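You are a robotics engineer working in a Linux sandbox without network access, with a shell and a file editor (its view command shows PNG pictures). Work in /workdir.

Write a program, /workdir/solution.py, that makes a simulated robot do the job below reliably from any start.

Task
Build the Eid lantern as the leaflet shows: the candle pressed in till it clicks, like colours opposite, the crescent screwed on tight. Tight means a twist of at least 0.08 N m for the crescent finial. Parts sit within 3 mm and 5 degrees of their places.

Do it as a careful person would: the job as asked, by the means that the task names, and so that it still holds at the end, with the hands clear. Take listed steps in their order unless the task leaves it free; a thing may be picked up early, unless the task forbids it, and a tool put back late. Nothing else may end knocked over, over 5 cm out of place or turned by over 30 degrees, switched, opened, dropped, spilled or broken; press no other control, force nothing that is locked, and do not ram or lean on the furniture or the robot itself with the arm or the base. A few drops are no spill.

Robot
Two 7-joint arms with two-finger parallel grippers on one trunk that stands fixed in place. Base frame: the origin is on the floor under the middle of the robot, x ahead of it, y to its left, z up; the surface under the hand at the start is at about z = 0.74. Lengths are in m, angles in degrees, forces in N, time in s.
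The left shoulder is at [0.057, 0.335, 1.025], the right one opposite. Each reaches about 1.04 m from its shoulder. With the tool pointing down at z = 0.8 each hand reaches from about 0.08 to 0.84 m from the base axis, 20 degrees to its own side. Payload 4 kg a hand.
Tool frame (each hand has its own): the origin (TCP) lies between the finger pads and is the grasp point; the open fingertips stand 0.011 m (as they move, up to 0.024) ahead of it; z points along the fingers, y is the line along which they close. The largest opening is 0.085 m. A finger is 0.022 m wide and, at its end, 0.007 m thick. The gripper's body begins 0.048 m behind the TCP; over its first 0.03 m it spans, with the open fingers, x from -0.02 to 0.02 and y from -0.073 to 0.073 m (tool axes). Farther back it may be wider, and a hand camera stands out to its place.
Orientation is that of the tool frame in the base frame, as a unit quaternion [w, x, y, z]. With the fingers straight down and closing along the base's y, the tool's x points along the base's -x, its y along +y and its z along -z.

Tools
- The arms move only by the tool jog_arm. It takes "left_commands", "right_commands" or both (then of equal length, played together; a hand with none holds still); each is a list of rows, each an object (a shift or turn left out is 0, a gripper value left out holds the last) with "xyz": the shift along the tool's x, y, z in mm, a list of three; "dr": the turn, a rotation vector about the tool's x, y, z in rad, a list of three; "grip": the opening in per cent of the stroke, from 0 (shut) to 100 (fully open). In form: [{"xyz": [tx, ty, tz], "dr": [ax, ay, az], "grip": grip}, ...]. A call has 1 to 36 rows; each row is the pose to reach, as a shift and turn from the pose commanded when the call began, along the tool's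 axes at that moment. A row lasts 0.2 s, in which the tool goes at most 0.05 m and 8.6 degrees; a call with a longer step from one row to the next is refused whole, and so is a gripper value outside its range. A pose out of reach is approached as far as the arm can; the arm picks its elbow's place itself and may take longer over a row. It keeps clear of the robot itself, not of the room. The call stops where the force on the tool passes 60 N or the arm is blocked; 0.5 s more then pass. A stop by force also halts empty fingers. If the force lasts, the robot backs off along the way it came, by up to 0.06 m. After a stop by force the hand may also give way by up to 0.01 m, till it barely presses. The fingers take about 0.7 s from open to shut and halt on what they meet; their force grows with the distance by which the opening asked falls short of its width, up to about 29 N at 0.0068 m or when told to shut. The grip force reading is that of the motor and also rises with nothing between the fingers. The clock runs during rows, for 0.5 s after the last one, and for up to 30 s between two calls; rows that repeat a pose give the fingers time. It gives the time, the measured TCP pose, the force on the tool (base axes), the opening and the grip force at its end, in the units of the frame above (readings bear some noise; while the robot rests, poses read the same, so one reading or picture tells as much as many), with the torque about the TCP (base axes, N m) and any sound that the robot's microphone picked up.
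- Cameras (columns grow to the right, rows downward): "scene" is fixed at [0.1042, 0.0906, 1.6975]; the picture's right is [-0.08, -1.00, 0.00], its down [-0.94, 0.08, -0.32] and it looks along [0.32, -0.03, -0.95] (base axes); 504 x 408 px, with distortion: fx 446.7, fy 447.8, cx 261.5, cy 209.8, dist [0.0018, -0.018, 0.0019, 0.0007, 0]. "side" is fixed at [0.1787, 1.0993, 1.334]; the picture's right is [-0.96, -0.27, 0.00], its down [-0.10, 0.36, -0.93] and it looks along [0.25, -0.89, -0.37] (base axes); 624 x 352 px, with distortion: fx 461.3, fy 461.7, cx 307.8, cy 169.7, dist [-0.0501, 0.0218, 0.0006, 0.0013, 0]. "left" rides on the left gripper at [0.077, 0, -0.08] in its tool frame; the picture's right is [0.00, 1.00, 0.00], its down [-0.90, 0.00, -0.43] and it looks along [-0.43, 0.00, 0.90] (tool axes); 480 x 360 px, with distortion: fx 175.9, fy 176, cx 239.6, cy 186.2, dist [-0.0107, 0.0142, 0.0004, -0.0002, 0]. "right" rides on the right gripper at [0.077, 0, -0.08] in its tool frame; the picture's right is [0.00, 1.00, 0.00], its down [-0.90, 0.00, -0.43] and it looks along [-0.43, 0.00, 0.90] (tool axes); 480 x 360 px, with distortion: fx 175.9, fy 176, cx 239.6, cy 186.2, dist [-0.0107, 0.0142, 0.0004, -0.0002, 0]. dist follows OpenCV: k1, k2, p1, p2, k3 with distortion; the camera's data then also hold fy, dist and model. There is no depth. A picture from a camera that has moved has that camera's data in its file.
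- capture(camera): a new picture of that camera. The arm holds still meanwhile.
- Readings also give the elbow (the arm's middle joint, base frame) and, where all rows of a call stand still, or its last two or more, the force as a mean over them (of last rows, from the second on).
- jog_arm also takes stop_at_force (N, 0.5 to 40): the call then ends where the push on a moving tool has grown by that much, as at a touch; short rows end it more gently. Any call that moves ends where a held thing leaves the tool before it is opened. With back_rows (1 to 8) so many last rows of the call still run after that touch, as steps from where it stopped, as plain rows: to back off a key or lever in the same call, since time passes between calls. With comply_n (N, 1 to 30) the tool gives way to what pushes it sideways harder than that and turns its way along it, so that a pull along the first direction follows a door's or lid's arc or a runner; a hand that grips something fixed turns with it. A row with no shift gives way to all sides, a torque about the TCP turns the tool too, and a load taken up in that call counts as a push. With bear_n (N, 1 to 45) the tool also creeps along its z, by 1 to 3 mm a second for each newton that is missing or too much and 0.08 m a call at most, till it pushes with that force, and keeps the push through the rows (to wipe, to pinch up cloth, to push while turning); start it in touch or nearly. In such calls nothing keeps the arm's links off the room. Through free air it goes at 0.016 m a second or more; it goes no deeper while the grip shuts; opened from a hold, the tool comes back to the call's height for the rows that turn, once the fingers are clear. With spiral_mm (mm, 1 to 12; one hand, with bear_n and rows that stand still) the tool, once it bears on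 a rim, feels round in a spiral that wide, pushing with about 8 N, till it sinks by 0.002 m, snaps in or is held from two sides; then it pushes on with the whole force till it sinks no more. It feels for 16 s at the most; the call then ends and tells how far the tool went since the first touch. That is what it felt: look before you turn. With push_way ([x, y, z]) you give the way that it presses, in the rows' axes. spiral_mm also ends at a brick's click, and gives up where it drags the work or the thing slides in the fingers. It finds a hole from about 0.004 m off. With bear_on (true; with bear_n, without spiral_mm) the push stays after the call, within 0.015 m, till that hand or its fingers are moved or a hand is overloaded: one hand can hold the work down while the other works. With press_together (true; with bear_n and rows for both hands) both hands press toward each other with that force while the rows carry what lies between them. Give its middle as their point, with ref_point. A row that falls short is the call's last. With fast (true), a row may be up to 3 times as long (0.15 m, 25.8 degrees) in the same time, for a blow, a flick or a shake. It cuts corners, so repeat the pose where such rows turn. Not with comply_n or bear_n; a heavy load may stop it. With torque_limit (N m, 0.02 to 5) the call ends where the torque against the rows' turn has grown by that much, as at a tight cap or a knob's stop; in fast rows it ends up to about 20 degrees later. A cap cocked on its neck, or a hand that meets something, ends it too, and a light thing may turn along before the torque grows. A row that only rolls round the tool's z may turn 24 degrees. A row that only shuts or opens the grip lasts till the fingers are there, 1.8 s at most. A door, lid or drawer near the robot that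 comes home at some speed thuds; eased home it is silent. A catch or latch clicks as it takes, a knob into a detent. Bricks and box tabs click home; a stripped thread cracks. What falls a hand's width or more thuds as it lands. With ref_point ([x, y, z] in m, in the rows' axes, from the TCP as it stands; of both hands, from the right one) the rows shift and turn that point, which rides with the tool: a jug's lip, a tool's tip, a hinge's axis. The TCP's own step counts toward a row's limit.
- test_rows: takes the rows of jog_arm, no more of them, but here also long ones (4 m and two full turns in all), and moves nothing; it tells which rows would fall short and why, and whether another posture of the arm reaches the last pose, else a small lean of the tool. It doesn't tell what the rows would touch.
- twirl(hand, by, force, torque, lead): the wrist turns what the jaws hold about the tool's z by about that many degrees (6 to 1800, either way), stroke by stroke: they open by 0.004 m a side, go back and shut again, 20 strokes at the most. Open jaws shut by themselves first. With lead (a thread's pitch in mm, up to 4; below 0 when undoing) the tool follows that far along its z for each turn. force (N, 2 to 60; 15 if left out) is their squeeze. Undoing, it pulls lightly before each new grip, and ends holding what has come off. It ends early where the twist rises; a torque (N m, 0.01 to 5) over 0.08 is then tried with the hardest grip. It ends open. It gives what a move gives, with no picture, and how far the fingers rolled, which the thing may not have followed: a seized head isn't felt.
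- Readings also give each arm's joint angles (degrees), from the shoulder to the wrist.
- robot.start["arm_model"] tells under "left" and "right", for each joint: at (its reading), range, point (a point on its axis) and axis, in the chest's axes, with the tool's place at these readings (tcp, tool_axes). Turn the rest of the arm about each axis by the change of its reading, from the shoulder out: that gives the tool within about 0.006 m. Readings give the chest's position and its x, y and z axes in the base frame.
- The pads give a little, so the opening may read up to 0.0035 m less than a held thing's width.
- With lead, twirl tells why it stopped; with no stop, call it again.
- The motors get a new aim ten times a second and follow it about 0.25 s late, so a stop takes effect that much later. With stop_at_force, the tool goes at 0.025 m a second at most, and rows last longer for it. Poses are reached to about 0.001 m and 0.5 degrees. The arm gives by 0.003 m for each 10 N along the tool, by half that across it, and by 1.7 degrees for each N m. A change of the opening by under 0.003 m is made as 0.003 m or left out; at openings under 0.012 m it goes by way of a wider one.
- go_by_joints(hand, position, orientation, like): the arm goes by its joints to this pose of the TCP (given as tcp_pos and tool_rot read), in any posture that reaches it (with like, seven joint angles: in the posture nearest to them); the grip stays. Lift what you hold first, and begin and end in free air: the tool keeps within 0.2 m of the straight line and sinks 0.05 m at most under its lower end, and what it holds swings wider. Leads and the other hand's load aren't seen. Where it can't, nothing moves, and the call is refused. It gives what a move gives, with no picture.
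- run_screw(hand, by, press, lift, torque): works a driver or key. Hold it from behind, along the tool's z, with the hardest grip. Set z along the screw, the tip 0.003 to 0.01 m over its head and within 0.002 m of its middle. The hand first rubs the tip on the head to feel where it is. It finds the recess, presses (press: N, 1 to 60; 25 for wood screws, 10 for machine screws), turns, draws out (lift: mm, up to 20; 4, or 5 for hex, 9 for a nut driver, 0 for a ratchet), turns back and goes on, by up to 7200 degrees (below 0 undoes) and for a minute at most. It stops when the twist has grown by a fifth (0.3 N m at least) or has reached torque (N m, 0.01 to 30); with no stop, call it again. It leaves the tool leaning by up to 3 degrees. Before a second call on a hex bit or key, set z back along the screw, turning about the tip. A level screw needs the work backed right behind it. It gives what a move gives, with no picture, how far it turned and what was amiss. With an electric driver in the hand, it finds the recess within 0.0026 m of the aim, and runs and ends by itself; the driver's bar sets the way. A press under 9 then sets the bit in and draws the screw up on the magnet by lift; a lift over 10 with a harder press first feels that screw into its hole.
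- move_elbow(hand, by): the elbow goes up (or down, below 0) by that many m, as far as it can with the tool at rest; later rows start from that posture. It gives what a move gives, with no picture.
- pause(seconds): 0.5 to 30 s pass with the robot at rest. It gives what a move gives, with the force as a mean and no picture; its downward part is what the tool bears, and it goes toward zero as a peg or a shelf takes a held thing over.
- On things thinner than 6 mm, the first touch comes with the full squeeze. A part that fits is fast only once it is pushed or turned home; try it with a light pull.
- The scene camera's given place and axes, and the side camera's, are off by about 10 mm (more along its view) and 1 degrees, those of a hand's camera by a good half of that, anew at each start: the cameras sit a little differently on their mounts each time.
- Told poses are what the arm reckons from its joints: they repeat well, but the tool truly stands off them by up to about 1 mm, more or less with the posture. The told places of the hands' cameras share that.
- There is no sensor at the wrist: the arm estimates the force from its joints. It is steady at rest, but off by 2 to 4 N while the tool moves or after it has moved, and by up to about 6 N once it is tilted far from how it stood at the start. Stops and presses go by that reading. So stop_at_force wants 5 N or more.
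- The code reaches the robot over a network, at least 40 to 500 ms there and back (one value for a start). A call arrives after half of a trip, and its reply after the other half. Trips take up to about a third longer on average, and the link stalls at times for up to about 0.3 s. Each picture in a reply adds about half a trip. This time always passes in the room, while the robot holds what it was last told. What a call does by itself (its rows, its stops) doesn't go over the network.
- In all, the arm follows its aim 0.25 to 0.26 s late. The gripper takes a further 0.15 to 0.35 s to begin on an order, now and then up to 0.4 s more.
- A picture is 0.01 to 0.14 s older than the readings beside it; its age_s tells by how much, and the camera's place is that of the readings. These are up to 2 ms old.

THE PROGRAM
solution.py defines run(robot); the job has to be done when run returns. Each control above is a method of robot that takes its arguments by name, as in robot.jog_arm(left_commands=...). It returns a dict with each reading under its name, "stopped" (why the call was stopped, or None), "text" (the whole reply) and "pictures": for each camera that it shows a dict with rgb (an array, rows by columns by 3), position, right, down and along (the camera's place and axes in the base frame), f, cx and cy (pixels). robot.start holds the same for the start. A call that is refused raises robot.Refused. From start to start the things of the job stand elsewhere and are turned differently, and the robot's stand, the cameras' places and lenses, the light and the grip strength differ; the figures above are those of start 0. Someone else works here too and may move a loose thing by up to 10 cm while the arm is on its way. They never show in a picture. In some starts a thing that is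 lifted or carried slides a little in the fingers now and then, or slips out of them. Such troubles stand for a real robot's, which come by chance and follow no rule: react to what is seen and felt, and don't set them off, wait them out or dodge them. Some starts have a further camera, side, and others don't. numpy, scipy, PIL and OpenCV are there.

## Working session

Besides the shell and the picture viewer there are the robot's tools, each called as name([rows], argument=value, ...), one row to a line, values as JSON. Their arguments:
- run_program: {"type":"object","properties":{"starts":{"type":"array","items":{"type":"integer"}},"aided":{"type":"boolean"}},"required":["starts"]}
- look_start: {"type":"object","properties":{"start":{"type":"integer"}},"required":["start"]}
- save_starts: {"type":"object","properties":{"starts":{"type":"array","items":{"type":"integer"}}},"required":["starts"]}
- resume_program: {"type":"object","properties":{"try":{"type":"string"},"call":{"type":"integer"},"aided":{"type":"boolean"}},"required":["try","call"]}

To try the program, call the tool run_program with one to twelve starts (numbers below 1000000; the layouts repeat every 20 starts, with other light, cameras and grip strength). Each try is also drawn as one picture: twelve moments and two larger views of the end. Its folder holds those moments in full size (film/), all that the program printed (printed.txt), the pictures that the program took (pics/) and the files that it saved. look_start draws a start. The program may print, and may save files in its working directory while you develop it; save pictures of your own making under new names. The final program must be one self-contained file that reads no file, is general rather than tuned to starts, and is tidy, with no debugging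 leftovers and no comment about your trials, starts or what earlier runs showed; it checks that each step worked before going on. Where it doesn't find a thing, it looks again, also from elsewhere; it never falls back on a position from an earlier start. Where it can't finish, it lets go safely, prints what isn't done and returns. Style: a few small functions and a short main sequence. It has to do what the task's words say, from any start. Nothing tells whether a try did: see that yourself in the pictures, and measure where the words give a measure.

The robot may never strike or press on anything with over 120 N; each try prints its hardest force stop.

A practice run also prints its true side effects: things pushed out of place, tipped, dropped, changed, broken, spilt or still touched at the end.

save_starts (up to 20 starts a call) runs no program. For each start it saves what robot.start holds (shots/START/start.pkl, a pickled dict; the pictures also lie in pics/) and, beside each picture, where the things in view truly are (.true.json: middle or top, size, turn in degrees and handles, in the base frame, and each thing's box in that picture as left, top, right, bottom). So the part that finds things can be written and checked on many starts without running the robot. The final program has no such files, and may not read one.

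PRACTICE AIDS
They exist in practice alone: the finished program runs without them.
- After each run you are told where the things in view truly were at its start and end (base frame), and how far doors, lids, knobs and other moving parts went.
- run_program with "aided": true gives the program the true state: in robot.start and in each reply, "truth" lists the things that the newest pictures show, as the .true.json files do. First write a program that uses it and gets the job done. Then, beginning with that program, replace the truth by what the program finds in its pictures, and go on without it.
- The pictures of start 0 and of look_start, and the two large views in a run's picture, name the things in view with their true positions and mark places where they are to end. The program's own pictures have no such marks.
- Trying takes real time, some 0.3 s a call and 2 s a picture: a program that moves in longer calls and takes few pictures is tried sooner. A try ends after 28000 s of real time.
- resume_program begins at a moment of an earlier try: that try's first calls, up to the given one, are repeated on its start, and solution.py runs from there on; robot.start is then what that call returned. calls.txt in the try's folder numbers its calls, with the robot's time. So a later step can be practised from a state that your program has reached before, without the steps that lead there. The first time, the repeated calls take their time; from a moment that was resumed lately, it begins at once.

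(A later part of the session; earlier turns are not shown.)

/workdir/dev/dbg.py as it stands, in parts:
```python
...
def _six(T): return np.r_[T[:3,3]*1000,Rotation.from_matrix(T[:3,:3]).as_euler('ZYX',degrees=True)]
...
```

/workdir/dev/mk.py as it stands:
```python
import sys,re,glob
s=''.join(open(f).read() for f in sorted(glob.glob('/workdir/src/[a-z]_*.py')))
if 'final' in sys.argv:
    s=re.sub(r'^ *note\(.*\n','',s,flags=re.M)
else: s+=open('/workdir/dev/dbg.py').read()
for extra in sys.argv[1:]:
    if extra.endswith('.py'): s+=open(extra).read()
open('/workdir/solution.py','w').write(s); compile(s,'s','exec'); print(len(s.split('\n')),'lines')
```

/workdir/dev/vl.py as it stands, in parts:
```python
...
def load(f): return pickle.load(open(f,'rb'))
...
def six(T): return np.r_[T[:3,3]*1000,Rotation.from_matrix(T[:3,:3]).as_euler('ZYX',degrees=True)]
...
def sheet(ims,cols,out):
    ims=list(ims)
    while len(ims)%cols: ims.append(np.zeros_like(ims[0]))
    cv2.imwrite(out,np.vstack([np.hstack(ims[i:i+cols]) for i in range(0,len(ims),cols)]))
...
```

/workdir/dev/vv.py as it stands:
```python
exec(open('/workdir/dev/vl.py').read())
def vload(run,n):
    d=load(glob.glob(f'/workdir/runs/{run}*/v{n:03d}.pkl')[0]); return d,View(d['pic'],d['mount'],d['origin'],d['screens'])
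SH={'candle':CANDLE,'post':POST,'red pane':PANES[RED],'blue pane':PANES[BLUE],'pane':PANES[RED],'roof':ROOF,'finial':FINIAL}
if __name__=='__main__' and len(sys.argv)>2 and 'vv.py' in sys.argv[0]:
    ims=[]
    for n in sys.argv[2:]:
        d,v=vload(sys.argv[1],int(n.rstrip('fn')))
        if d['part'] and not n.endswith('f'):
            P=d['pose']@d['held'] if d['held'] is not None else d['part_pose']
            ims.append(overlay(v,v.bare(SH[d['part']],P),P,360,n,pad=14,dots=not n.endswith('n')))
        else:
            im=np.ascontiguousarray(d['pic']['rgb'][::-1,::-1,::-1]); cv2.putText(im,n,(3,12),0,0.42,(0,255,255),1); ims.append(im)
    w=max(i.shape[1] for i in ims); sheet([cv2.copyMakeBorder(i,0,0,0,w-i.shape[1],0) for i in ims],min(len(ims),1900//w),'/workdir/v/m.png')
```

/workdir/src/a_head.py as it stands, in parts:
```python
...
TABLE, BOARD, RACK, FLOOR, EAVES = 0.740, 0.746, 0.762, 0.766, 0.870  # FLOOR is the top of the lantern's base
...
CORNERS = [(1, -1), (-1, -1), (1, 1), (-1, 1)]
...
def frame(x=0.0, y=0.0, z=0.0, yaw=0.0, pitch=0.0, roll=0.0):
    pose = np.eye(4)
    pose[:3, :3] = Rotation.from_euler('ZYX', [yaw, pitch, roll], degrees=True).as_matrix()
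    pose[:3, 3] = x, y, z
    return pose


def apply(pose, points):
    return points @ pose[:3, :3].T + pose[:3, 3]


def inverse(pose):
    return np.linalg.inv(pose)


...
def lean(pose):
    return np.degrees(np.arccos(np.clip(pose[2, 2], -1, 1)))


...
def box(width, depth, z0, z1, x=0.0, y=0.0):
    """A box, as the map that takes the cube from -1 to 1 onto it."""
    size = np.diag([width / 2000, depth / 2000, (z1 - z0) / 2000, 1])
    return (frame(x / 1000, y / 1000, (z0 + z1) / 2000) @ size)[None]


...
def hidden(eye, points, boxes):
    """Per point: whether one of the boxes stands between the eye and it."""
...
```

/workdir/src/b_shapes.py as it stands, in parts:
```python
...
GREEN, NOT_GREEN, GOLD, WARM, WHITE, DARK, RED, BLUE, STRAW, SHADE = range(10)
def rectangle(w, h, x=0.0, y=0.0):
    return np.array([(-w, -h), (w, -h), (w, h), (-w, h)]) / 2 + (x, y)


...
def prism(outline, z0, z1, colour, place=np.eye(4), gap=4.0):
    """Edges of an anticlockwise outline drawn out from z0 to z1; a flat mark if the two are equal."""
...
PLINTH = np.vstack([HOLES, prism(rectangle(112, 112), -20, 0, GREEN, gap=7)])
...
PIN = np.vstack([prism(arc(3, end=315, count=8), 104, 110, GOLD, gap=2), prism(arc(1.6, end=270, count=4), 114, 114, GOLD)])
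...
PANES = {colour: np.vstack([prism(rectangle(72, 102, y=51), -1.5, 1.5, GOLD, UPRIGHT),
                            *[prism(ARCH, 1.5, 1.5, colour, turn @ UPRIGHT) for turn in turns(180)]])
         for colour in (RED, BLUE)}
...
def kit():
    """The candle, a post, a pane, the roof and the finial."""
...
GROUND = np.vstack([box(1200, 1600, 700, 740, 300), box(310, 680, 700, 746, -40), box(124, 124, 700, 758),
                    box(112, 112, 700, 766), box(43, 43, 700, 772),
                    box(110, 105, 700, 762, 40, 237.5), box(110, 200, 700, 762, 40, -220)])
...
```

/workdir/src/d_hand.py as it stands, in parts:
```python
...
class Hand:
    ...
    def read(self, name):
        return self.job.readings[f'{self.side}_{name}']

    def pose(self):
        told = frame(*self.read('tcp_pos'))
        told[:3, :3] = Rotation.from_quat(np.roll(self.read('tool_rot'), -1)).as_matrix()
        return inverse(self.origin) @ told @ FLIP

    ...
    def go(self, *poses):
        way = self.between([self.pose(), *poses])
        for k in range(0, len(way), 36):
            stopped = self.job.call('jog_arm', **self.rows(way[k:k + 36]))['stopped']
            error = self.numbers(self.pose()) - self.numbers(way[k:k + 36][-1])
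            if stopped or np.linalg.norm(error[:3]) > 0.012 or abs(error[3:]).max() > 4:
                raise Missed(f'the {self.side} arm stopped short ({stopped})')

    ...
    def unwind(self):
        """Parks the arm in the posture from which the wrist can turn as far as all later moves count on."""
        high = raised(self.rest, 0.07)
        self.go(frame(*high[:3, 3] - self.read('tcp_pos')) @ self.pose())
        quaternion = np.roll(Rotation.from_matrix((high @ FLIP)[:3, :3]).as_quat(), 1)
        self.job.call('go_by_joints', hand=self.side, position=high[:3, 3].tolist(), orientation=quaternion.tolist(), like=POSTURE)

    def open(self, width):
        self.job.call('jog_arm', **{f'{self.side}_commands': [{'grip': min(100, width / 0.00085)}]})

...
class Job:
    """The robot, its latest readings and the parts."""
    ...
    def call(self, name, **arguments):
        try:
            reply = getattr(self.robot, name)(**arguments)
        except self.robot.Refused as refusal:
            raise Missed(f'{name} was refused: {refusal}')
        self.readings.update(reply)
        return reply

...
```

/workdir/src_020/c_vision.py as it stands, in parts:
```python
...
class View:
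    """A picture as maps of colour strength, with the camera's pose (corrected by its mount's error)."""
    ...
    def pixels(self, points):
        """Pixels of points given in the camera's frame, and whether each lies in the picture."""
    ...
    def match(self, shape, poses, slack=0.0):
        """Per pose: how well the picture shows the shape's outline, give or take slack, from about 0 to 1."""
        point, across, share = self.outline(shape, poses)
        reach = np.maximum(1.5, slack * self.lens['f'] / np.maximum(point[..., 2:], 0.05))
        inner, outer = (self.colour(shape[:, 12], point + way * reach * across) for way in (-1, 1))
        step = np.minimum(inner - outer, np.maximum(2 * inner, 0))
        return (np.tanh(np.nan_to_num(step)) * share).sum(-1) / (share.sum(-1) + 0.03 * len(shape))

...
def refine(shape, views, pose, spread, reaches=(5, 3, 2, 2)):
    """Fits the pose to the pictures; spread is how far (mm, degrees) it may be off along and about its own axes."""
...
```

View /workdir/v/m.png

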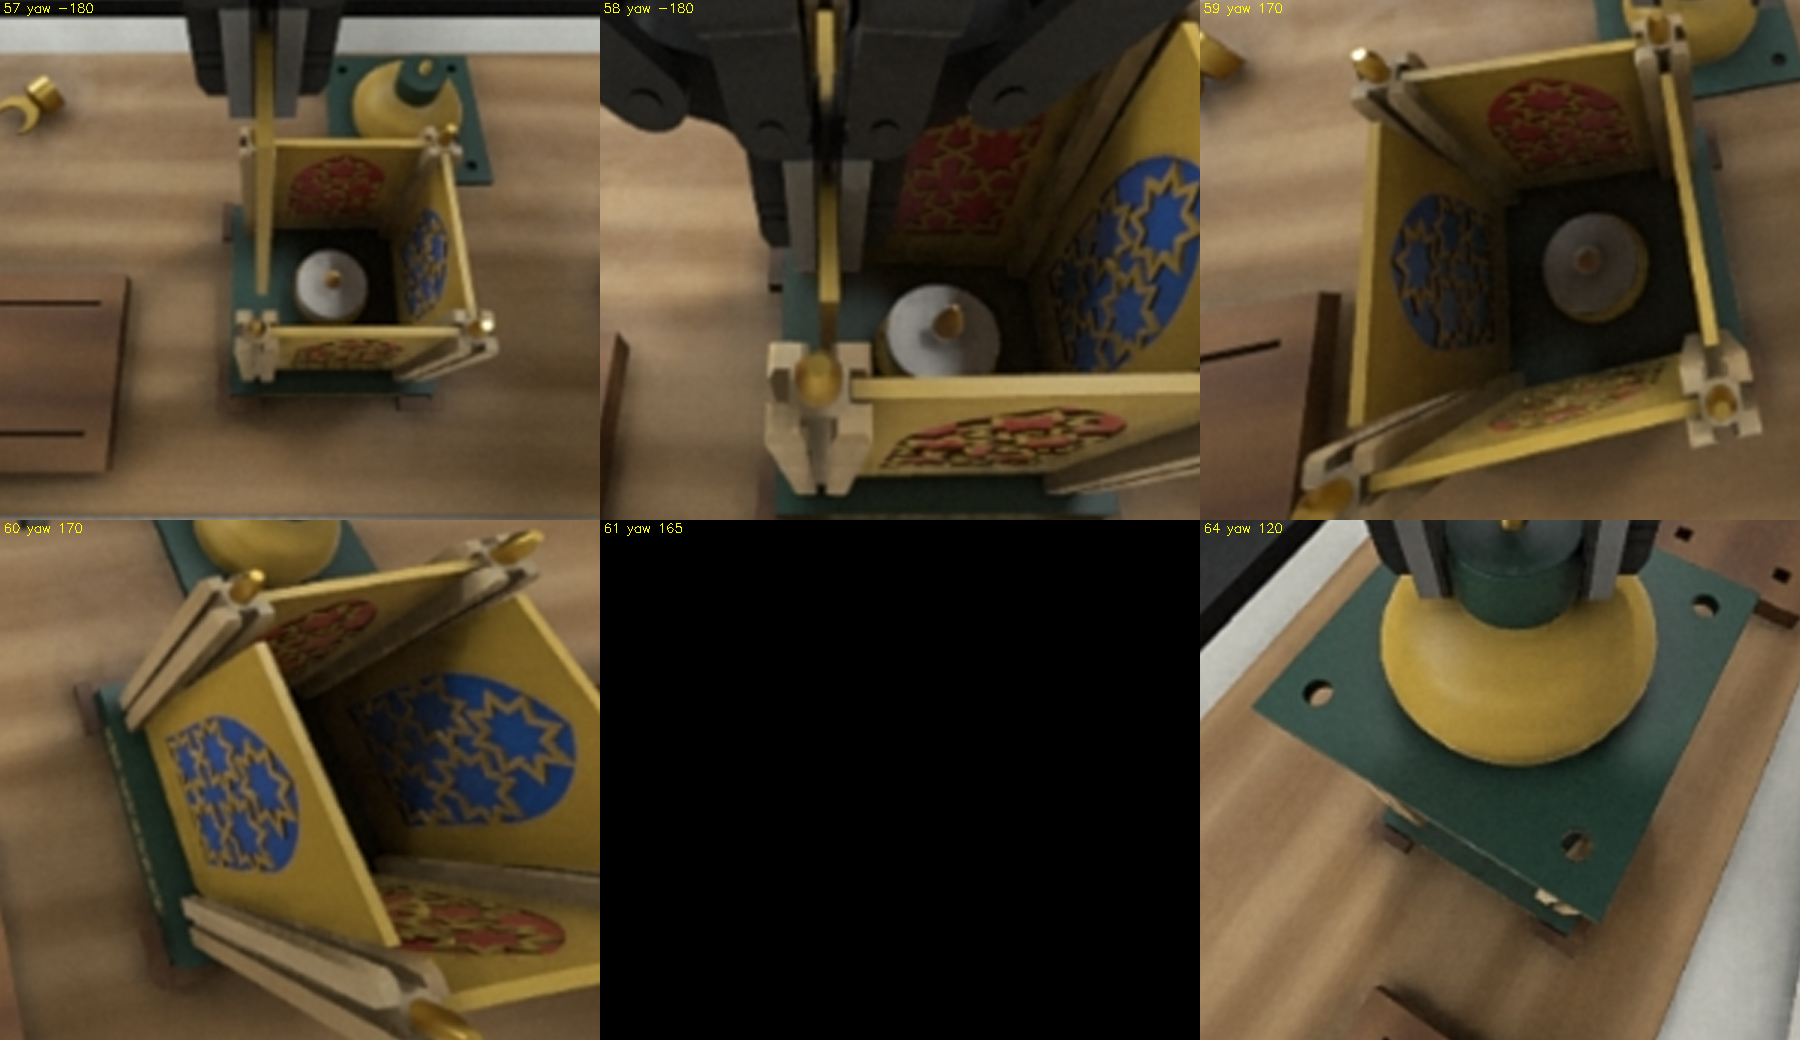

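```bash
cd /workdir && cat > dev/x_q.py <<'E'

def run(robot):
    job=Job(robot); hand=job.hands[1]; hand.unwind(); job.busy=hand
    hand.go(frame(-0.02,-0.04,1.0,-150))
    P0=hand.pose()
    def step(x,y,z,**k):
        job.call('jog_arm',right_commands=[{'xyz':[x,y,z]}],**k)
        p=hand.pose(); e=(inverse(P0)@p); return '%.1f,%.1f,%.1f|%.2f,%.2f,%.2f'%(*e[:3,3]*1000,*_six(e)[3:])+' '+str(hand.read('tcp_pos'))
    print('y steps'); [print(step(0,0.25,0)) for _ in range(10)]
    print('z steps'); [print(step(0,0,4)) for _ in range(6)]
    print('z steps force'); [print(step(0,0,4,stop_at_force=6)) for _ in range(6)]
    print('x steps'); [print(step(0.25,0,0)) for _ in range(8)]
E
python3 dev/mk.py dev/x_q.py
```

```text
1035 lines
```

run_program(starts=[19], aided=true)

```text
start 19: the program ran to its end; ended at 39 s after 33 calls; force stops 0; side effects: none; picture: runs/025_start19/film.png
truly, at the start (base frame, m): corner post middle [0.572, 0.277, 0.812], turned -90.0 degrees; corner post middle [0.572, 0.212, 0.812], turned -90.0 degrees; corner post middle [0.642, 0.277, 0.812], turned -90.0 degrees; corner post middle [0.642, 0.212, 0.812], turned -90.0 degrees; red window pane middle [0.572, -0.163, 0.797], turned -90.0 degrees; blue window pane middle [0.572, -0.263, 0.797], turned -90.0 degrees; red window pane middle [0.642, -0.263, 0.797], turned -90.0 degrees; blue window pane middle [0.642, -0.163, 0.797], turned -90.0 degrees; lantern roof middle [0.458, 0.234, 0.778], turned 69.0 degrees; battery candle middle [0.532, -0.102, 0.764], turned -104.0 degrees; crescent finial middle [0.451, -0.074, 0.759], turned -62.0 degrees; lantern jig middle [0.527, 0.007, 0.751], turned -90.0 degrees; lantern base middle [0.567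, 0.007, 0.759], turned -90.0 degrees
truly, at the end (base frame, m): corner post middle [0.572, 0.277, 0.812], turned -90.0 degrees; corner post middle [0.572, 0.212, 0.812], turned -90.0 degrees; corner post middle [0.642, 0.277, 0.812], turned -90.0 degrees; corner post middle [0.642, 0.212, 0.812], turned -90.0 degrees; red window pane middle [0.572, -0.163, 0.797], turned -90.0 degrees; blue window pane middle [0.572, -0.263, 0.797], turned -90.0 degrees; red window pane middle [0.642, -0.263, 0.797], turned -90.0 degrees; blue window pane middle [0.642, -0.163, 0.797], turned -90.0 degrees; lantern roof middle [0.458, 0.234, 0.778], turned 69.0 degrees; battery candle middle [0.532, -0.102, 0.764], turned -104.0 degrees; crescent finial middle [0.451, -0.074, 0.759], turned -62.0 degrees; lantern jig middle [0.527, 0.007, 0.751], turned -90.0 degrees; lantern base middle [0.567, 0.007, 0.759], turned -90.0 degrees; leaflet middle [0.854, 0.115, 0.873], turned -106.0 degrees
y steps
0.0,-0.0,0.2|-0.00,0.00,0.00 [0.4589, -0.0401, 1.0016]
0.1,-0.1,0.1|-0.00,0.00,0.00 [0.4588, -0.0401, 1.0015]
0.5,1.0,0.1|-0.00,0.00,0.00 [0.459, -0.0412, 1.0015]
0.4,0.9,0.1|-0.00,0.00,0.00 [0.459, -0.0411, 1.0015]
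0.4,0.9,0.1|-0.00,0.00,0.00 [0.459, -0.0411, 1.0015]
-0.2,1.6,0.1|-0.00,0.00,0.00 [0.4599, -0.0414, 1.0015]
-0.2,1.5,0.1|-0.00,0.00,0.00 [0.4598, -0.0413, 1.0015]
-0.2,1.5,0.1|-0.00,0.00,0.00 [0.4598, -0.0413, 1.0015]
0.2,2.2,-0.1|-0.00,0.00,0.00 [0.4598, -0.0421, 1.0013]
0.3,2.1,-0.1|-0.00,0.00,0.00 [0.4597, -0.0421, 1.0013]
z steps
0.2,2.2,-3.9|-0.00,0.00,0.00 [0.4598, -0.0421, 0.9975]
0.2,2.2,-8.0|-0.00,-0.11,-0.03 [0.4598, -0.0421, 0.9934]
-0.1,2.1,-12.3|-0.00,0.00,0.00 [0.46, -0.0419, 0.9891]
-0.2,2.3,-15.8|-0.00,0.00,0.00 [0.4602, -0.042, 0.9856]
0.0,2.1,-20.4|-0.00,-0.11,-0.03 [0.4599, -0.0419, 0.981]
0.0,2.1,-24.5|-0.00,-0.11,-0.03 [0.4599, -0.0419, 0.9769]
z steps force
-0.1,2.1,-27.7|-0.00,0.00,0.00 [0.46, -0.0418, 0.9737]
-0.3,2.1,-32.1|-0.00,-0.11,-0.03 [0.4601, -0.0417, 0.9693]
-0.5,2.2,-35.7|-0.00,0.00,0.00 [0.4603, -0.0417, 0.9657]
-0.2,2.2,-40.1|-0.00,-0.11,-0.03 [0.4601, -0.0418, 0.9613]
-0.9,2.2,-44.4|-0.00,0.00,0.00 [0.4607, -0.0415, 0.957]
0.3,2.3,-47.9|-0.00,0.00,0.00 [0.4597, -0.0422, 0.9535]
x steps
0.1,2.3,-47.9|-0.00,0.00,0.00 [0.4599, -0.0421, 0.9535]
0.1,2.3,-47.8|-0.00,0.00,0.00 [0.4599, -0.0421, 0.9536]
0.1,2.3,-47.8|-0.00,0.00,0.00 [0.4599, -0.0421, 0.9536]
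-0.8,2.9,-47.7|-0.00,0.00,0.00 [0.4609, -0.0421, 0.9537]
-0.8,2.9,-47.8|-0.00,0.00,0.00 [0.4609, -0.0421, 0.9536]
-1.4,1.7,-47.8|-0.00,0.00,0.00 [0.4609, -0.0408, 0.9536]
-1.4,2.0,-47.8|-0.11,0.00,-0.00 [0.461, -0.041, 0.9536]
-1.5,1.9,-47.8|-0.11,0.00,-0.00 [0.461, -0.0409, 0.9536]
```

```bash
cd /workdir && cat > dev/e_pane.py <<'E'
exec(open('/workdir/dev/vv.py').read())
import os
def at(shape,x,y):
    s=shape.copy(); s[:,:2]+=(x,y); return s
PINS=np.vstack([at(PIN,0.041*i,0.041*j) for i,j in CORNERS])
TOP=np.vstack([PIN,prism(rectangle(16,16),70,104,STRAW)])
TOPS=np.vstack([at(TOP,0.041*i,0.041*j) for i,j in CORNERS])
res=[]
for run in sorted(glob.glob('/workdir/runs/019_*')+glob.glob('/workdir/runs/021_*')+glob.glob('/workdir/runs/024_*')):
    for f in sorted(glob.glob(run+'/v*.pkl')):
        d=load(f)
        if 'pane' not in (d['part'] or '') or d['held'] is None: continue
        P=d['pose']@d['held']
        if np.linalg.norm(P[:2,3])>0.06 or P[2,3]<0.88 or abs(d['opening']-0.003)>0.002: continue
        v=View(d['pic'],d['mount'],d['origin'],np.vstack([d['screens'],P@box(72,3,0,102)]))
        lat=d['pose'][:3,1]; k=int(abs(lat[1])>0.7); sg=np.sign(lat[k])
        Pw=(d['origin']@P)[:3,3]
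        pane=min([t for t in d['truth'] if 'pane' in t['name']],key=lambda t:np.linalg.norm(np.array(t['centre'])-Pw-[0,0,0.05]))
        posts=sorted([t for t in d['truth'] if 'post' in t['name']],key=lambda t:np.linalg.norm((np.array(t['centre'])-Pw)[:2]))[:2]
        true=(np.mean([t['centre'][k] for t in posts])-pane['centre'][k])*sg*1000
        mid=(P@box(72,3,0,102))[0,:3,3]
        seat=np.zeros(3); seat[k]=0.041*np.sign(P[k,3])
        out=[];sc=[]
        for shape in (PLINTH,PINS,TOPS,np.vstack([PLINTH,PINS])):
            p,s=refine(shape,[v],frame(z=FLOOR),(0.5,0.5,0,0.3,0,0),(3,2,2))
            out.append((apply(p,seat)[k]-mid[k])*sg*1000-true); sc.append(s)
        v2=View(d['pic'],d['mount'],d['origin'],d['screens'][:10])
        p,s=refine(PANES[RED][PANES[RED][:,12]==GOLD],[v2],P,(0,0.7,0,0,0,0),(3,2,2))
        e=(p[k,3]-P[k,3])*sg*1000
        res.append([*out,e,d['side']=='left'])
        if 'start10' in run or max(abs(np.array(out)))>1.5: print(os.path.basename(run),f[-7:-4],d['side'][0],'%4.0f'%six(d['pose'])[3],np.array(out),np.array(sc),'pane %.2f %.2f'%(e,s))
res=np.array(res); print(len(res))
for m in (res[:,5]==0,res[:,5]==1):
    print(m.sum(),res[m].mean(0),res[m].std(0),'with pane',(res[m,:4]-res[m,4:5]).mean(0),(res[m,:4]-res[m,4:5]).std(0))
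E
python3 dev/e_pane.py
```

```text
019_start2 057 r -180 [1.26 0.74 1.52 0.93] [0.29 0.49 0.25 0.4 ] pane 0.10 0.65
019_start4 059 r -180 [1.   0.97 3.36 0.94] [0.34 0.49 0.28 0.43] pane 1.16 0.65
019_start6 047 r  -90 [-1.95 -0.74 -0.95 -1.25] [0.34 0.46 0.22 0.4 ] pane -0.33 0.62
021_start13 047 r  -90 [-2.31 -1.37 -1.63 -1.9 ] [0.43 0.5  0.33 0.48] pane -0.87 0.68
021_start14 047 r  -89 [1.08 1.7  1.57 1.46] [0.54 0.55 0.29 0.54] pane 0.63 0.68
021_start14 057 r -180 [1.55 1.09 1.2  1.28] [0.43 0.38 0.21 0.41] pane 0.21 0.56
024_start10 042 r  -90 [ 0.05 -0.24  1.19 -0.07] [0.54 0.56 0.33 0.55] pane -0.71 0.64
024_start10 047 r  -90 [0.09 0.34 0.62 0.18] [0.46 0.56 0.28 0.49] pane 0.01 0.64
024_start10 052 r -180 [-0.19  0.48  0.13  0.05] [0.31 0.57 0.28 0.44] pane 0.02 0.65
024_start10 057 r -180 [-0.07 -0.73  0.58 -0.51] [0.32 0.43 0.28 0.39] pane -0.29 0.55
024_start12 051 r -180 [1.52 1.64 1.95 1.55] [0.43 0.62 0.32 0.52] pane 0.51 0.68
024_start12 056 r -180 [1.4  0.66 3.39 0.84] [0.42 0.5  0.35 0.46] pane 0.62 0.63
024_start16 061 r -180 [0.98 0.68 2.21 0.75] [0.27 0.4  0.26 0.34] pane 0.43 0.59
024_start18 042 r  -90 [-0.07 -0.56 -1.5  -0.28] [0.55 0.56 0.3  0.56] pane -0.12 0.70
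024_start18 057 r  180 [2.54 1.4  1.34 2.01] [0.39 0.49 0.23 0.45] pane 0.85 0.63
024_start19 055 r  180 [1.77 1.19 1.27 1.38] [0.3  0.45 0.25 0.38] pane 1.01 0.66
68
67 [0.25 0.26 0.31 0.24 0.23 0.  ] [0.85 0.74 1.   0.75 0.52 0.  ] with pane [0.03 0.04 0.09 0.01] [0.66 0.53 0.81 0.53]
1 [-0.21 -0.24 -0.18 -0.21  0.35  1.  ] [0. 0. 0. 0. 0. 0.] with pane [-0.56 -0.59 -0.53 -0.55] [0. 0. 0. 0.]
```

```bash
cd /workdir && cat > /tmp/s.py <<'E'
exec(open('/workdir/dev/vv.py').read())
def show(run,ns,b):
  for n in ns:
    d,v=vload(run,n)
    print(run,n,[(t['name'][:3],*[int(x) for x in np.round((np.array(t['centre'])-b)*1000)],t['tilt']) for t in d['truth'] if ('post' in t['name'] or 'pane' in t['name']) and abs(t['centre'][1]-b[1])<0.07])
show('021_start13',(47,48,50,52,53),[0.467,-0.043,0])
show('024_start16',(41,42,44,45),[0.417,0.007,0])
E
python3 /tmp/s.py; sed -n 72,84p runs/024_start16/log.txt | cut -c1-150; sed -n 116,142p runs/024_start15/log.txt | cut -c1-170;  sed -n 78,86p runs/024_start12/log.txt | cut -c1-150;  sed -n 150,164p runs/024_start18/log.txt | cut -c1-150
```

```text
021_start13 47 [('cor', 40, 42, 816, 0), ('cor', 41, -40, 816, 0), ('cor', -41, 41, 816, 0), ('cor', -41, -40, 816, 0), ('red', 40, 1, 817, 0), ('red', -42, 1, 947, 0)]
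021_start13 48 [('cor', 40, 41, 816, 0), ('cor', 40, -41, 816, 0), ('cor', -43, 45, 817, 5), ('cor', -42, -46, 817, 4), ('red', 40, 1, 817, 0), ('red', -43, 1, 820, 1)]
021_start13 50 [('cor', 40, 42, 816, 0), ('cor', 40, -40, 816, 0), ('cor', -42, 44, 817, 3), ('cor', -42, -43, 817, 3), ('red', 40, 1, 817, 0), ('red', -43, 1, 834, 1)]
021_start13 52 [('cor', 40, 42, 816, 0), ('cor', 40, -40, 816, 0), ('cor', -42, 41, 816, 0), ('cor', -42, -41, 816, 0), ('red', 39, 1, 817, 0), ('red', -42, 1, 945, 1)]
021_start13 53 [('cor', 40, 42, 816, 0), ('cor', 40, -40, 816, 0), ('cor', -42, 42, 816, 0), ('cor', -42, -40, 816, 0), ('red', 39, 1, 817, 0), ('red', -42, 1, 817, 0)]
024_start16 41 [('cor', 41, 41, 816, 0), ('cor', 40, -41, 816, 0), ('cor', -41, 42, 816, 0), ('cor', -42, -40, 816, 0), ('red', 40, -1, 941, 0)]
024_start16 42 [('cor', 41, 41, 816, 0), ('cor', 40, -41, 816, 0), ('cor', -42, 42, 816, 0), ('cor', -42, -40, 816, 0), ('red', 40, 0, 817, 0)]
024_start16 44 [('cor', 41, 41, 816, 0), ('cor', 40, -41, 816, 0), ('cor', -42, 42, 816, 0), ('cor', -42, -40, 816, 0), ('red', 40, 0, 817, 0)]
024_start16 45 [('cor', 41, 41, 816, 0), ('cor', 40, -41, 816, 0), ('cor', -42, 42, 816, 0), ('cor', -42, -40, 816, 0), ('red', 40, 0, 817, 0)]
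 218 #41 base now 0.564 [-0.6 0.3 -0.0 -0.2 0.0 0.0] 
 220 #41 lower 108 [-0.4 -0.2 107.0 -0.0 0.1 0.1] False False [0.3 -0.5 0.3]  TRUE [40.0 0.0 918.0] y-90.0 t0
 222 #41 lower 99 [-0.1 -0.5 99.4 -0.0 0.1 0.1] False False [0.4 0.3 -0.6]  TRUE [41.0 0.0 910.0] y-90.0 t0
 226 #41 lower 10 [-0.7 0.3 9.8 -0.0 0.2 -0.0] False False [0.6 -1.1 0.3]  TRUE [40.0 0.0 821.0] y-90.0 t0
 228 #41 lower -8 [-0.0 0.1 6.2 -0.0 0.0 0.0] True False [-0.1 -0.8 0.7]  TRUE [40.0 0.0 817.0] y-90.0 t0
 228 #42 PUSH AGAIN 
 230 #42 lower -13 [0.0 -0.0 6.2 -0.0 0.1 0.1] True False [-0.2 -1.1 1.0]  TRUE [40.0 0.0 817.0] y-90.0 t0
 230 #43 PUSH AGAIN 
 232 #43 lower -18 [0.4 -0.2 6.2 -0.0 0.1 0.1] True False [-0.1 -1.3 1.3]  TRUE [40.0 0.0 817.0] y-90.0 t0
 232 #44 PUSH AGAIN 
 241 #46 inspect red pane 0.495 [40.2 -0.2 766.0 89.6 0.0 0.0]  TRUE [40.0 0.0 817.0] y-90.0 t0
 248 #48 inspect red pane 0.457 [75.7 -271.1 746.0 90.0 0.0 0.0]  TRUE [75.0 -270.0 797.0] y-90.0 t0
 248 #48 plan red pane right 15 [0.1 -0.3 0.8 -90.0 0.0 0.0] [-0.0 0.0 0.9 -90.2 0.0 0.0] True 
 478 #65 inspect finial 0.603 [-153.9 -10.6 759.0 2.9 0.0 90.0]  TRUE [-153.0 -30.0 759.0] y3.0 t90
 478 #65 plan finial left 12.5 [-0.2 -0.0 0.8 92.9 -28.0 0.0] [-0.1 0.2 0.8 60.0 62.0 -0.0] True 
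 490 #66 at grip 0.462 [0.2 0.0 0.2 0.0 0.0 0.0] 
 492 #66 gripped 0.0255 [0.0 0.3 0.4 0.0 0.0 -0.0] 
 495 #66 MISS the left arm stopped short (stopped in row 14 (left hand): the held thing left the tool; the commanded pose is now the measured one) 
 505 #68 tilted 0.0481 [-167.6 -13.8 745.5 6.2 -0.2 1.2] 
 505 #68 inspect finial 0.0419 [-167.4 -11.5 746.0 5.7 0.0 0.0]  TRUE [-217.0 55.0 750.0] y-94.0 t113
 512 #69 survey 0 finial 0.566 [-208.0 56.3 740.0 12.0 0.0 0.0] 
 520 #70 survey 1 finial 0.198 [24.3 -324.9 759.0 -167.9 -0.0 90.0] 
 528 #71 survey 2 finial 0.649 [-207.5 52.7 740.0 158.2 0.0 0.0] 
 535 #73 tilted 0.693 [-198.1 54.3 755.6 -95.5 -4.3 109.0] 
 535 #73 inspect finial 0.633 [-198.1 54.3 755.6 -95.5 -4.3 109.0]  TRUE [-217.0 55.0 750.0] y-94.0 t113
 535 #73 plan finial left 9.36 [-0.2 0.1 0.8 174.0 -5.9 4.3] [-0.1 0.2 0.8 150.0 -25.0 0.0] True 
 547 #74 at grip 0.515 [-0.6 0.0 3.2 0.0 0.2 0.0] 
 547 #74 MISS the finial has moved 
 557 #76 tilted 0.645 [-198.1 54.1 756.4 -95.9 -5.5 109.3] 
 557 #76 inspect finial 0.585 [-198.1 54.1 756.4 -95.9 -5.5 109.3]  TRUE [-217.0 55.0 750.0] y-94.0 t113
 557 #76 plan finial left 10.3 [-0.2 0.1 0.8 173.5 -5.6 5.5] [-0.1 0.1 0.8 90.0 -25.0 0.0] True 
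 569 #77 at grip 0.512 [-0.9 -0.0 3.1 0.0 0.5 -0.0] 
 569 #77 MISS the finial has moved 
 579 #79 tilted 0.621 [-198.6 54.9 758.1 -96.6 -11.8 113.2] 
 579 #79 inspect finial 0.561 [-198.6 54.9 758.1 -96.6 -11.8 113.2]  TRUE [-217.0 55.0 750.0] y-94.0 t113
 579 #79 plan finial left 3.04 [-0.2 0.1 0.8 173.0 -1.8 11.8] [-0.1 0.2 0.8 150.0 -25.0 0.0] True 
 591 #80 at grip 0.498 [-0.4 0.0 1.2 0.0 -0.0 -0.0] 
 593 #80 gripped 0.0255 [-0.0 0.4 1.2 0.0 0.0 0.0] 
 597 #81 hold 0.444 0.444 [-0.8 0.5 -0.0 -0.1 0.0 -0.0]  TRUE [-154.0 163.0 799.0] y-120.0 t89
 599 #81 lower 20 [0.3 19.6 0.3 0.2 0.1 -0.2] False False [-2.0 0.1 0.0]  TRUE [-155.0 162.0 778.0] y-120.0 t89
 280 #45 inspect red pane 0.432 [75.1 -270.0 746.0 91.0 0.0 0.0]  TRUE [75.0 -270.0 797.0] y-90.0 t0
 280 #45 plan red pane right 15 [0.1 -0.3 0.8 -89.0 0.0 0.0] [-0.0 0.0 0.9 -90.0 0.0 0.0] True 
 288 #45 gripped 0.0032 [-0.2 0.0 0.3 0.0 0.0 0.0] 
 291 #46 base now 0.517 [-0.5 0.9 -0.0 -0.0 0.0 0.0] 
 293 #46 lower 108 [-1.0 0.7 109.9 0.5 -0.2 -0.3] True False [1.1 -0.6 0.7]  TRUE [-42.0 0.0 927.0] y-89.0 t0
 293 #46 RIM 
 294 #46 lower 114 [0.5 -0.7 114.3 0.5 -0.2 -0.3] False False [-0.5 -1.2 -0.9]  TRUE [-39.0 2.0 931.0] y-89.0 t0
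 298 #46 lower 99 [0.3 0.0 98.6 0.5 -0.2 -0.3] False False [1.9 -2.8 -0.4]  TRUE [-40.0 2.0 916.0] y-89.0 t0
 302 #46 lower 10 [-0.5 0.3 9.9 0.5 -0.2 -0.4] False False [1.1 -2.0 0.5]  TRUE [-42.0 1.0 827.0] y-89.0 t1
 628 #77 tilted 0.736 [-151.0 158.4 746.0 142.9 -0.5 0.3] 
 628 #77 inspect finial 0.737 [-150.9 158.4 746.0 142.9 0.0 0.0]  TRUE [-151.0 158.0 765.0] y-39.0 t0
 628 #77 plan finial left 10.7 [-0.2 0.2 0.8 142.9 0.0 0.0] [-0.0 0.0 1.0 120.0 0.0 0.0] True 
 638 #78 at grip 0.611 [-0.5 -0.3 0.0 -1.5 0.0 0.0] 
 640 #78 gripped 0.0258 [-0.1 0.0 -0.1 0.0 0.0 0.0] 
 644 #79 hold 0.455 0.455 [-0.6 -0.6 0.0 -0.2 0.0 0.0]  TRUE [0.0 1.0 978.0] y-72.0 t0
 644 #79 base now 0.643 [0.5 0.5 0.0 -0.0 0.0 0.0] 
 646 #79 lower 7.5 [-0.9 -0.6 8.1 -0.3 0.2 0.1] False False [-1.0 -0.2 1.5]  TRUE [0.0 1.0 958.0] y-72.0 t0
 649 #79 lower -1.5 [0.1 0.0 3.8 -0.3 0.2 0.1] True False [1.7 -0.7 1.5]  TRUE [0.0 1.0 954.0] y-72.0 t0
 649 #79 RIM 
 650 #79 lower 7.8 [-0.7 0.4 7.8 -0.2 0.2 0.1] False False [0.8 -1.1 -0.7]  TRUE [2.0 1.0 958.0] y-72.0 t0
 653 #79 lower -1.5 [0.0 0.1 1.0 -0.3 0.2 0.1] True False [-0.7 -1.9 1.1]  TRUE [2.0 1.0 951.0] y-72.0 t0
 654 #79 lower -6 [-0.8 -1.1 0.9 -0.1 0.3 0.1] True False [0.5 -0.6 1.3]  TRUE [1.0 1.0 951.0] y-72.0 t0
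 714 #79 twirl None 720 [1.1 1.1 958.3 119.9 0.3 0.8]  TRUE [1.0 1.0 949.0] y-69.0 t0
 780 #79 twirl None 720 [0.4 1.2 955.7 119.7 0.8 0.1]  TRUE [0.0 1.0 947.0] y-65.0 t0
```

```bash
cd /workdir && python3 - <<'E'
import json,glob,numpy as np
for s in range(20):
    T={}
    for f in glob.glob(f'/workdir/shots/{s}/pics/*.true.json')+glob.glob(f'/workdir/shots/{s}/*.true.json'):
        j=json.load(open(f)); j=j['things'] if isinstance(j,dict) else j
        for t in j: T[t['name']]=t
    if 'leaflet' in T:
        l=T['leaflet']; b=T['lantern base']['centre']
        print(s,np.round((np.array(l['centre'])-[b[0],b[1],0])*1000),l['size'],l['yaw'],l.get('tilt'))
E
python3 - <<'E'
import cv2,numpy as np,glob
a=cv2.imread(sorted(glob.glob('/workdir/runs/024_start17/film/*.png'))[-1]); print(a.shape)
exec(open('/workdir/dev/vv.py').read())
ims=[]
for n in (48,50,53):
    d,v=vload('024_start17',n)
    im=cv2.resize(np.ascontiguousarray(d['pic']['rgb'][::-1,::-1,::-1]),None,fx=1.3,fy=1.3,interpolation=cv2.INTER_CUBIC); cv2.putText(im,f'{n}',(3,12),0,0.42,(0,255,255),1); ims.append(im)
top=np.hstack(ims)
b=[cv2.imread('/workdir/runs/024_start17/pics/000_scene.png'),cv2.imread('/workdir/start0/pics/000_side.png'),a]
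b=np.hstack([cv2.resize(i,(int(i.shape[1]*400/i.shape[0]),400)) for i in b])[:,:top.shape[1]]
b=cv2.copyMakeBorder(b,0,0,0,top.shape[1]-b.shape[1],0)
cv2.imwrite('/workdir/v/m.png',np.vstack([top,b]))
E
```

```text
0 [303. -48. 873.] [0.42, 0.193, 0.265] -104.0 0
1 [281. -12. 873.] [0.42, 0.193, 0.265] -102.0 0
2 [299.  18. 873.] [0.42, 0.193, 0.265] -105.0 0
3 [282. -95. 873.] [0.42, 0.193, 0.265] -99.0 0
4 [302.  47. 873.] [0.42, 0.193, 0.265] -70.0 0
5 [288. -29. 873.] [0.42, 0.193, 0.265] -85.0 0
6 [276. -78. 873.] [0.42, 0.193, 0.265] -93.0 0
7 [ 304. -105.  873.] [0.42, 0.193, 0.265] -76.0 0
8 [301. -37. 873.] [0.42, 0.193, 0.265] -79.0 0
9 [293. -93. 873.] [0.42, 0.193, 0.265] -98.0 0
10 [ 274. -105.  873.] [0.42, 0.193, 0.265] -83.0 0
11 [288.  99. 873.] [0.42, 0.193, 0.265] -101.0 0
12 [300. 134. 873.] [0.42, 0.193, 0.265] -83.0 0
13 [282. -44. 873.] [0.42, 0.193, 0.265] -90.0 0
14 [274.  52. 873.] [0.42, 0.193, 0.265] -98.0 0
15 [282.  61. 873.] [0.42, 0.193, 0.265] -97.0 0
16 [298.  11. 873.] [0.42, 0.193, 0.265] -85.0 0
17 [291. -90. 873.] [0.42, 0.193, 0.265] -81.0 0
18 [285.  60. 873.] [0.42, 0.193, 0.265] -98.0 0
(400, 640, 3)
```

View /workdir/v/m.png

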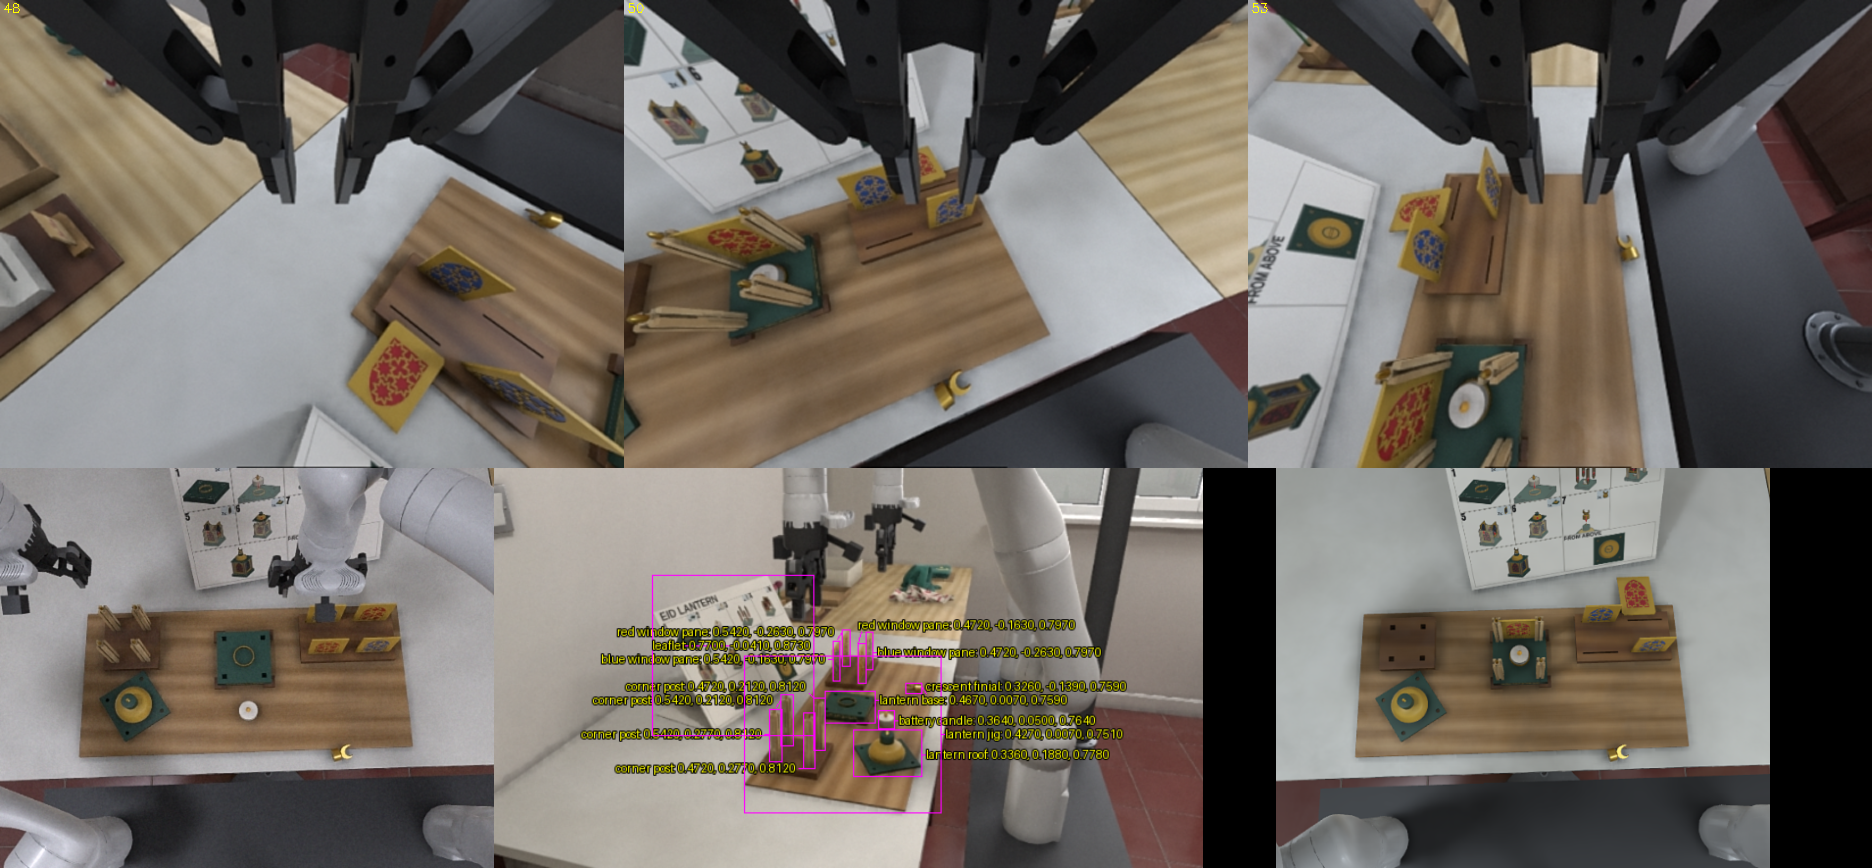

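```bash
cd /workdir && cat > dev/e_tumble.py <<'E'
exec(open('/workdir/dev/vv.py').read())
import os
chance=np.random.default_rng(0)
candle,post,pane,roof,finial=kit()
PARTS={'candle':candle,'post':replace(post,telltale=(GOLD,(0,0,0.109))),'roof':roof,'finial':finial,
 'red pane':replace(pane,shape=PANES[RED],telltale=(RED,(0,0,0.05))),'blue pane':replace(pane,shape=PANES[BLUE],telltale=(BLUE,(0,0,0.05)))}
def best2(shape, views, poses, slack, count):
    scores = [sum(view.match(shape, poses[k:k + 500], slack) for view in views) for k in range(0, len(poses), 500)]
    return poses[np.argsort(-np.concatenate(scores + [[]]))[:count]]
def shaken(poses, pivot, shift, turn):
    moves=np.tile(np.eye(4),(len(poses),1,1))
    moves[:,:3,:3]=Rotation.from_rotvec(chance.normal(0,turn,(len(poses),3))).as_matrix()
    moves[:,:3,3]=pivot-moves[:,:3,:3]@pivot+chance.normal(0,shift,(len(poses),3))
    return poses@moves
CUBE=np.array(list(itertools.product((-1,1),(-1,1),(-1,1),(1,))))
def tumble(part,views,cloud,N=20000,K=100,C=20,slacks=(0.006,0.005,0.004,0.003,0.002,0.001)):
    colour,point=part.telltale; point=np.array(point,float)
    for view in views:
        cloud=np.vstack([c[view.colour(colour,apply(inverse(view.pose),c))>0.6] for c in np.array_split(cloud,len(cloud)//30000+1)])
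        cloud=cloud[~hidden(view.pose[:3,3],cloud,view.screens)]
        if not len(cloud): return None,0
    poses=np.tile(np.eye(4),(N,1,1)); poses[:,:3,:3]=Rotation.random(N,chance).as_matrix()
    poses[:,:3,3]=chance.choice(cloud,N)-poses[:,:3,:3]@point
    size=np.linalg.norm(part.shape[:,:3]-point,axis=1).max()
    for slack in slacks:
        poses=poses[(poses@part.boxes[0]@CUBE.T)[:,2].min(1)>TABLE-0.002-slack]
        poses=best2(part.shape[::5],views,poses,slack,K)
        poses=np.vstack([poses,shaken(np.repeat(poses,C,0),point,slack/2,1.5*slack/size)])
    return refine(part.shape,views,best2(part.shape,views,poses,0,1)[0],(3,3,3,5,5,5))
def pairs(pattern):
    for run in sorted(glob.glob('/workdir/runs/'+pattern)):
        for line in open(run+'/log.txt'):
            w=line.split()
            if 'inspect' in line:
                n=int(line.split('#')[1].split()[0]); yield os.path.basename(run),n,line
def test(run,n,show=False,**kw):
    (d0,v0),(d,v)=vload(run,n-1),vload(run,n); part=PARTS[d['part']]
    mid=(d['part_pose']@part.boxes)[0,:3,3]
    ts=[t for t in d['truth'] if d['part'].split()[-1] in t['name'] and d['part'].split()[0] in t['name']]
    known=d['screens'][10+len(GROUND):]
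    T=[(apply(inverse(d['origin']),np.array(t['centre'])),t) for t in ts]
    T=[x for x in T if np.linalg.norm(known[:,:3,3]-x[0],axis=1).min()>0.012] or T
    if not T: return
    c,t=min(T,key=lambda x:np.linalg.norm(x[0]-mid))
    if np.linalg.norm(c-mid)>0.09: return
    t0=time.time()
    p,s=tumble(part,[v0,v],c+chance.normal(0,0.01,3)+chance.uniform(-0.08,0.08,(300000,3)),**kw)
    if p is None: return run,n,d['part'],99,0,0,t['tilt'],0,None
    pts=apply(p,part.shape[:,:3]); e=np.linalg.norm((pts.min(0)+pts.max(0))/2-c)*1000
    return run,n,d['part'],e,s,lean(p),t['tilt'],time.time()-t0,(v0,v,part,p)
if __name__=='__main__' and 'e_tumble' in sys.argv[0]:
    for run,n,line in [*pairs('024_start17'),*pairs('020*'),*[x for x in pairs('019_start3') if x[1]>50],*[x for x in pairs('024_start15') if x[1]>60]]:
        r=test(run,n)
        if r: print('%s %d %s err %.1f score %.2f lean %.0f true %.0f  %.1fs'%r[:8],line.split()[4 if 'pane' not in line else 5])
E
timeout 550 python3 dev/e_tumble.py
```

```text
024_start17 21 candle err 2.2 score 0.83 lean 0 true 0  8.4s 0.839
024_start17 25 post err 0.3 score 0.53 lean 0 true 0  2.3s 0.529
024_start17 29 post err 1.3 score 0.46 lean 0 true 0  2.0s 0.461
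024_start17 33 post err 0.5 score 0.45 lean 0 true 0  1.7s 0.45
024_start17 37 post err 0.7 score 0.49 lean 0 true 0  2.0s 0.49
024_start17 41 red pane err 1.2 score 0.59 lean 1 true 0  1.6s 0.657
024_start17 44 red pane err 1.2 score 0.45 lean 1 true 0  1.7s 0.447
024_start17 46 red pane err 1.1 score 0.39 lean 178 true 0  1.9s 0.402
024_start17 48 red pane err 1.8 score 0.63 lean 104 true 103  1.4s -0.01
020_start0 21 candle err 1.6 score 0.79 lean 1 true 0  9.8s 0.794
020_start0 25 post err 64.6 score 0.53 lean 0 true 0  2.4s 0.466
020_start0 28 post err 1.1 score 0.50 lean 1 true 0  2.4s -0.0178
020_start1 21 candle err 1.9 score 0.81 lean 1 true 0  7.7s 0.806
020_start1 25 post err 1.0 score 0.48 lean 1 true 0  2.2s 0.485
020_start1 28 post err 77.8 score 0.09 lean 50 true 96  3.0s 0.00839
020_start1 33 post err 76.2 score 0.13 lean 135 true 96  3.7s 0.488
020_start1 39 post err 1.4 score 0.51 lean 1 true 0  3.2s 0.511
020_start1 42 post err 1.1 score 0.51 lean 0 true 0  2.4s 0.517
020_start1 46 post err 0.7 score 0.50 lean 0 true 0  2.3s 0.501
020_start1 49 post err 0.4 score 0.55 lean 0 true 0  2.4s 0.547
020_start1 53 post err 1.1 score 0.52 lean 0 true 0  2.4s 0.518
019_start3 52 blue pane err 29.4 score 0.20 lean 168 true 2  1.6s 0.422
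019_start3 54 blue pane err 1.9 score 0.57 lean 88 true 90  2.1s -0.0896
019_start3 56 blue pane err 1.8 score 0.63 lean 89 true 90  2.0s -0.086
019_start3 58 blue pane err 1.9 score 0.56 lean 88 true 90  1.3s -0.0778
019_start3 60 blue pane err 2.1 score 0.57 lean 88 true 90  2.0s -0.094
024_start15 61 roof err 3.3 score 0.67 lean 0 true 0  2.6s 0.672
024_start15 65 finial err 1.4 score 0.60 lean 87 true 90  1.1s 0.603
024_start15 73 finial err 3.8 score 0.62 lean 114 true 113  1.7s 0.633
024_start15 76 finial err 6.1 score 0.47 lean 84 true 113  1.3s 0.585
024_start15 79 finial err 4.0 score 0.50 lean 92 true 113  1.2s 0.561
024_start15 83 finial err 1.2 score 0.63 lean 84 true 90  1.5s 0.607
024_start15 87 finial err 1.2 score 0.60 lean 3 true 0  2.2s 0.614
024_start15 91 finial err 7.9 score 0.41 lean 37 true 0  1.6s 0.525
```

```bash
cd /workdir && cat > /tmp/s.py <<'E'
exec(open('/workdir/dev/vv.py').read())
ims=[]
for run,n in [('020_start1',27),('020_start1',28),('020_start1',32),('020_start1',33),('020_start1',57),('020_start1',60)]:
    d,v=vload(run,n)
    ts=[t for t in d['truth'] if 'post' in t['name'] and t['tilt']>30]
    if not ts: print(n,'none'); ims.append(np.zeros((600,300,3),np.uint8)); continue
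    c=apply(inverse(d['origin']),np.array(ts[0]['centre']))
    u,w,_=v.pixels(apply(inverse(v.pose),c[None])); s=2.2;M=np.array([[-s,0,150+s*u[0]],[0,-s,150+s*w[0]]])
    im=cv2.warpAffine(np.ascontiguousarray(v.lens['rgb'][:,:,::-1]),M,(300,300),flags=cv2.INTER_CUBIC)
    g=np.dstack([np.clip(v.maps[k*360:(k+1)*360]*100+60,0,255) for k in (STRAW,STRAW,GOLD)]).astype(np.uint8)
    ims.append(np.vstack([im,cv2.warpAffine(g,M,(300,300),flags=cv2.INTER_CUBIC)]))
sheet(ims,6,'/workdir/v/m.png')
E
python3 /tmp/s.py
```

```text
(no output)
```

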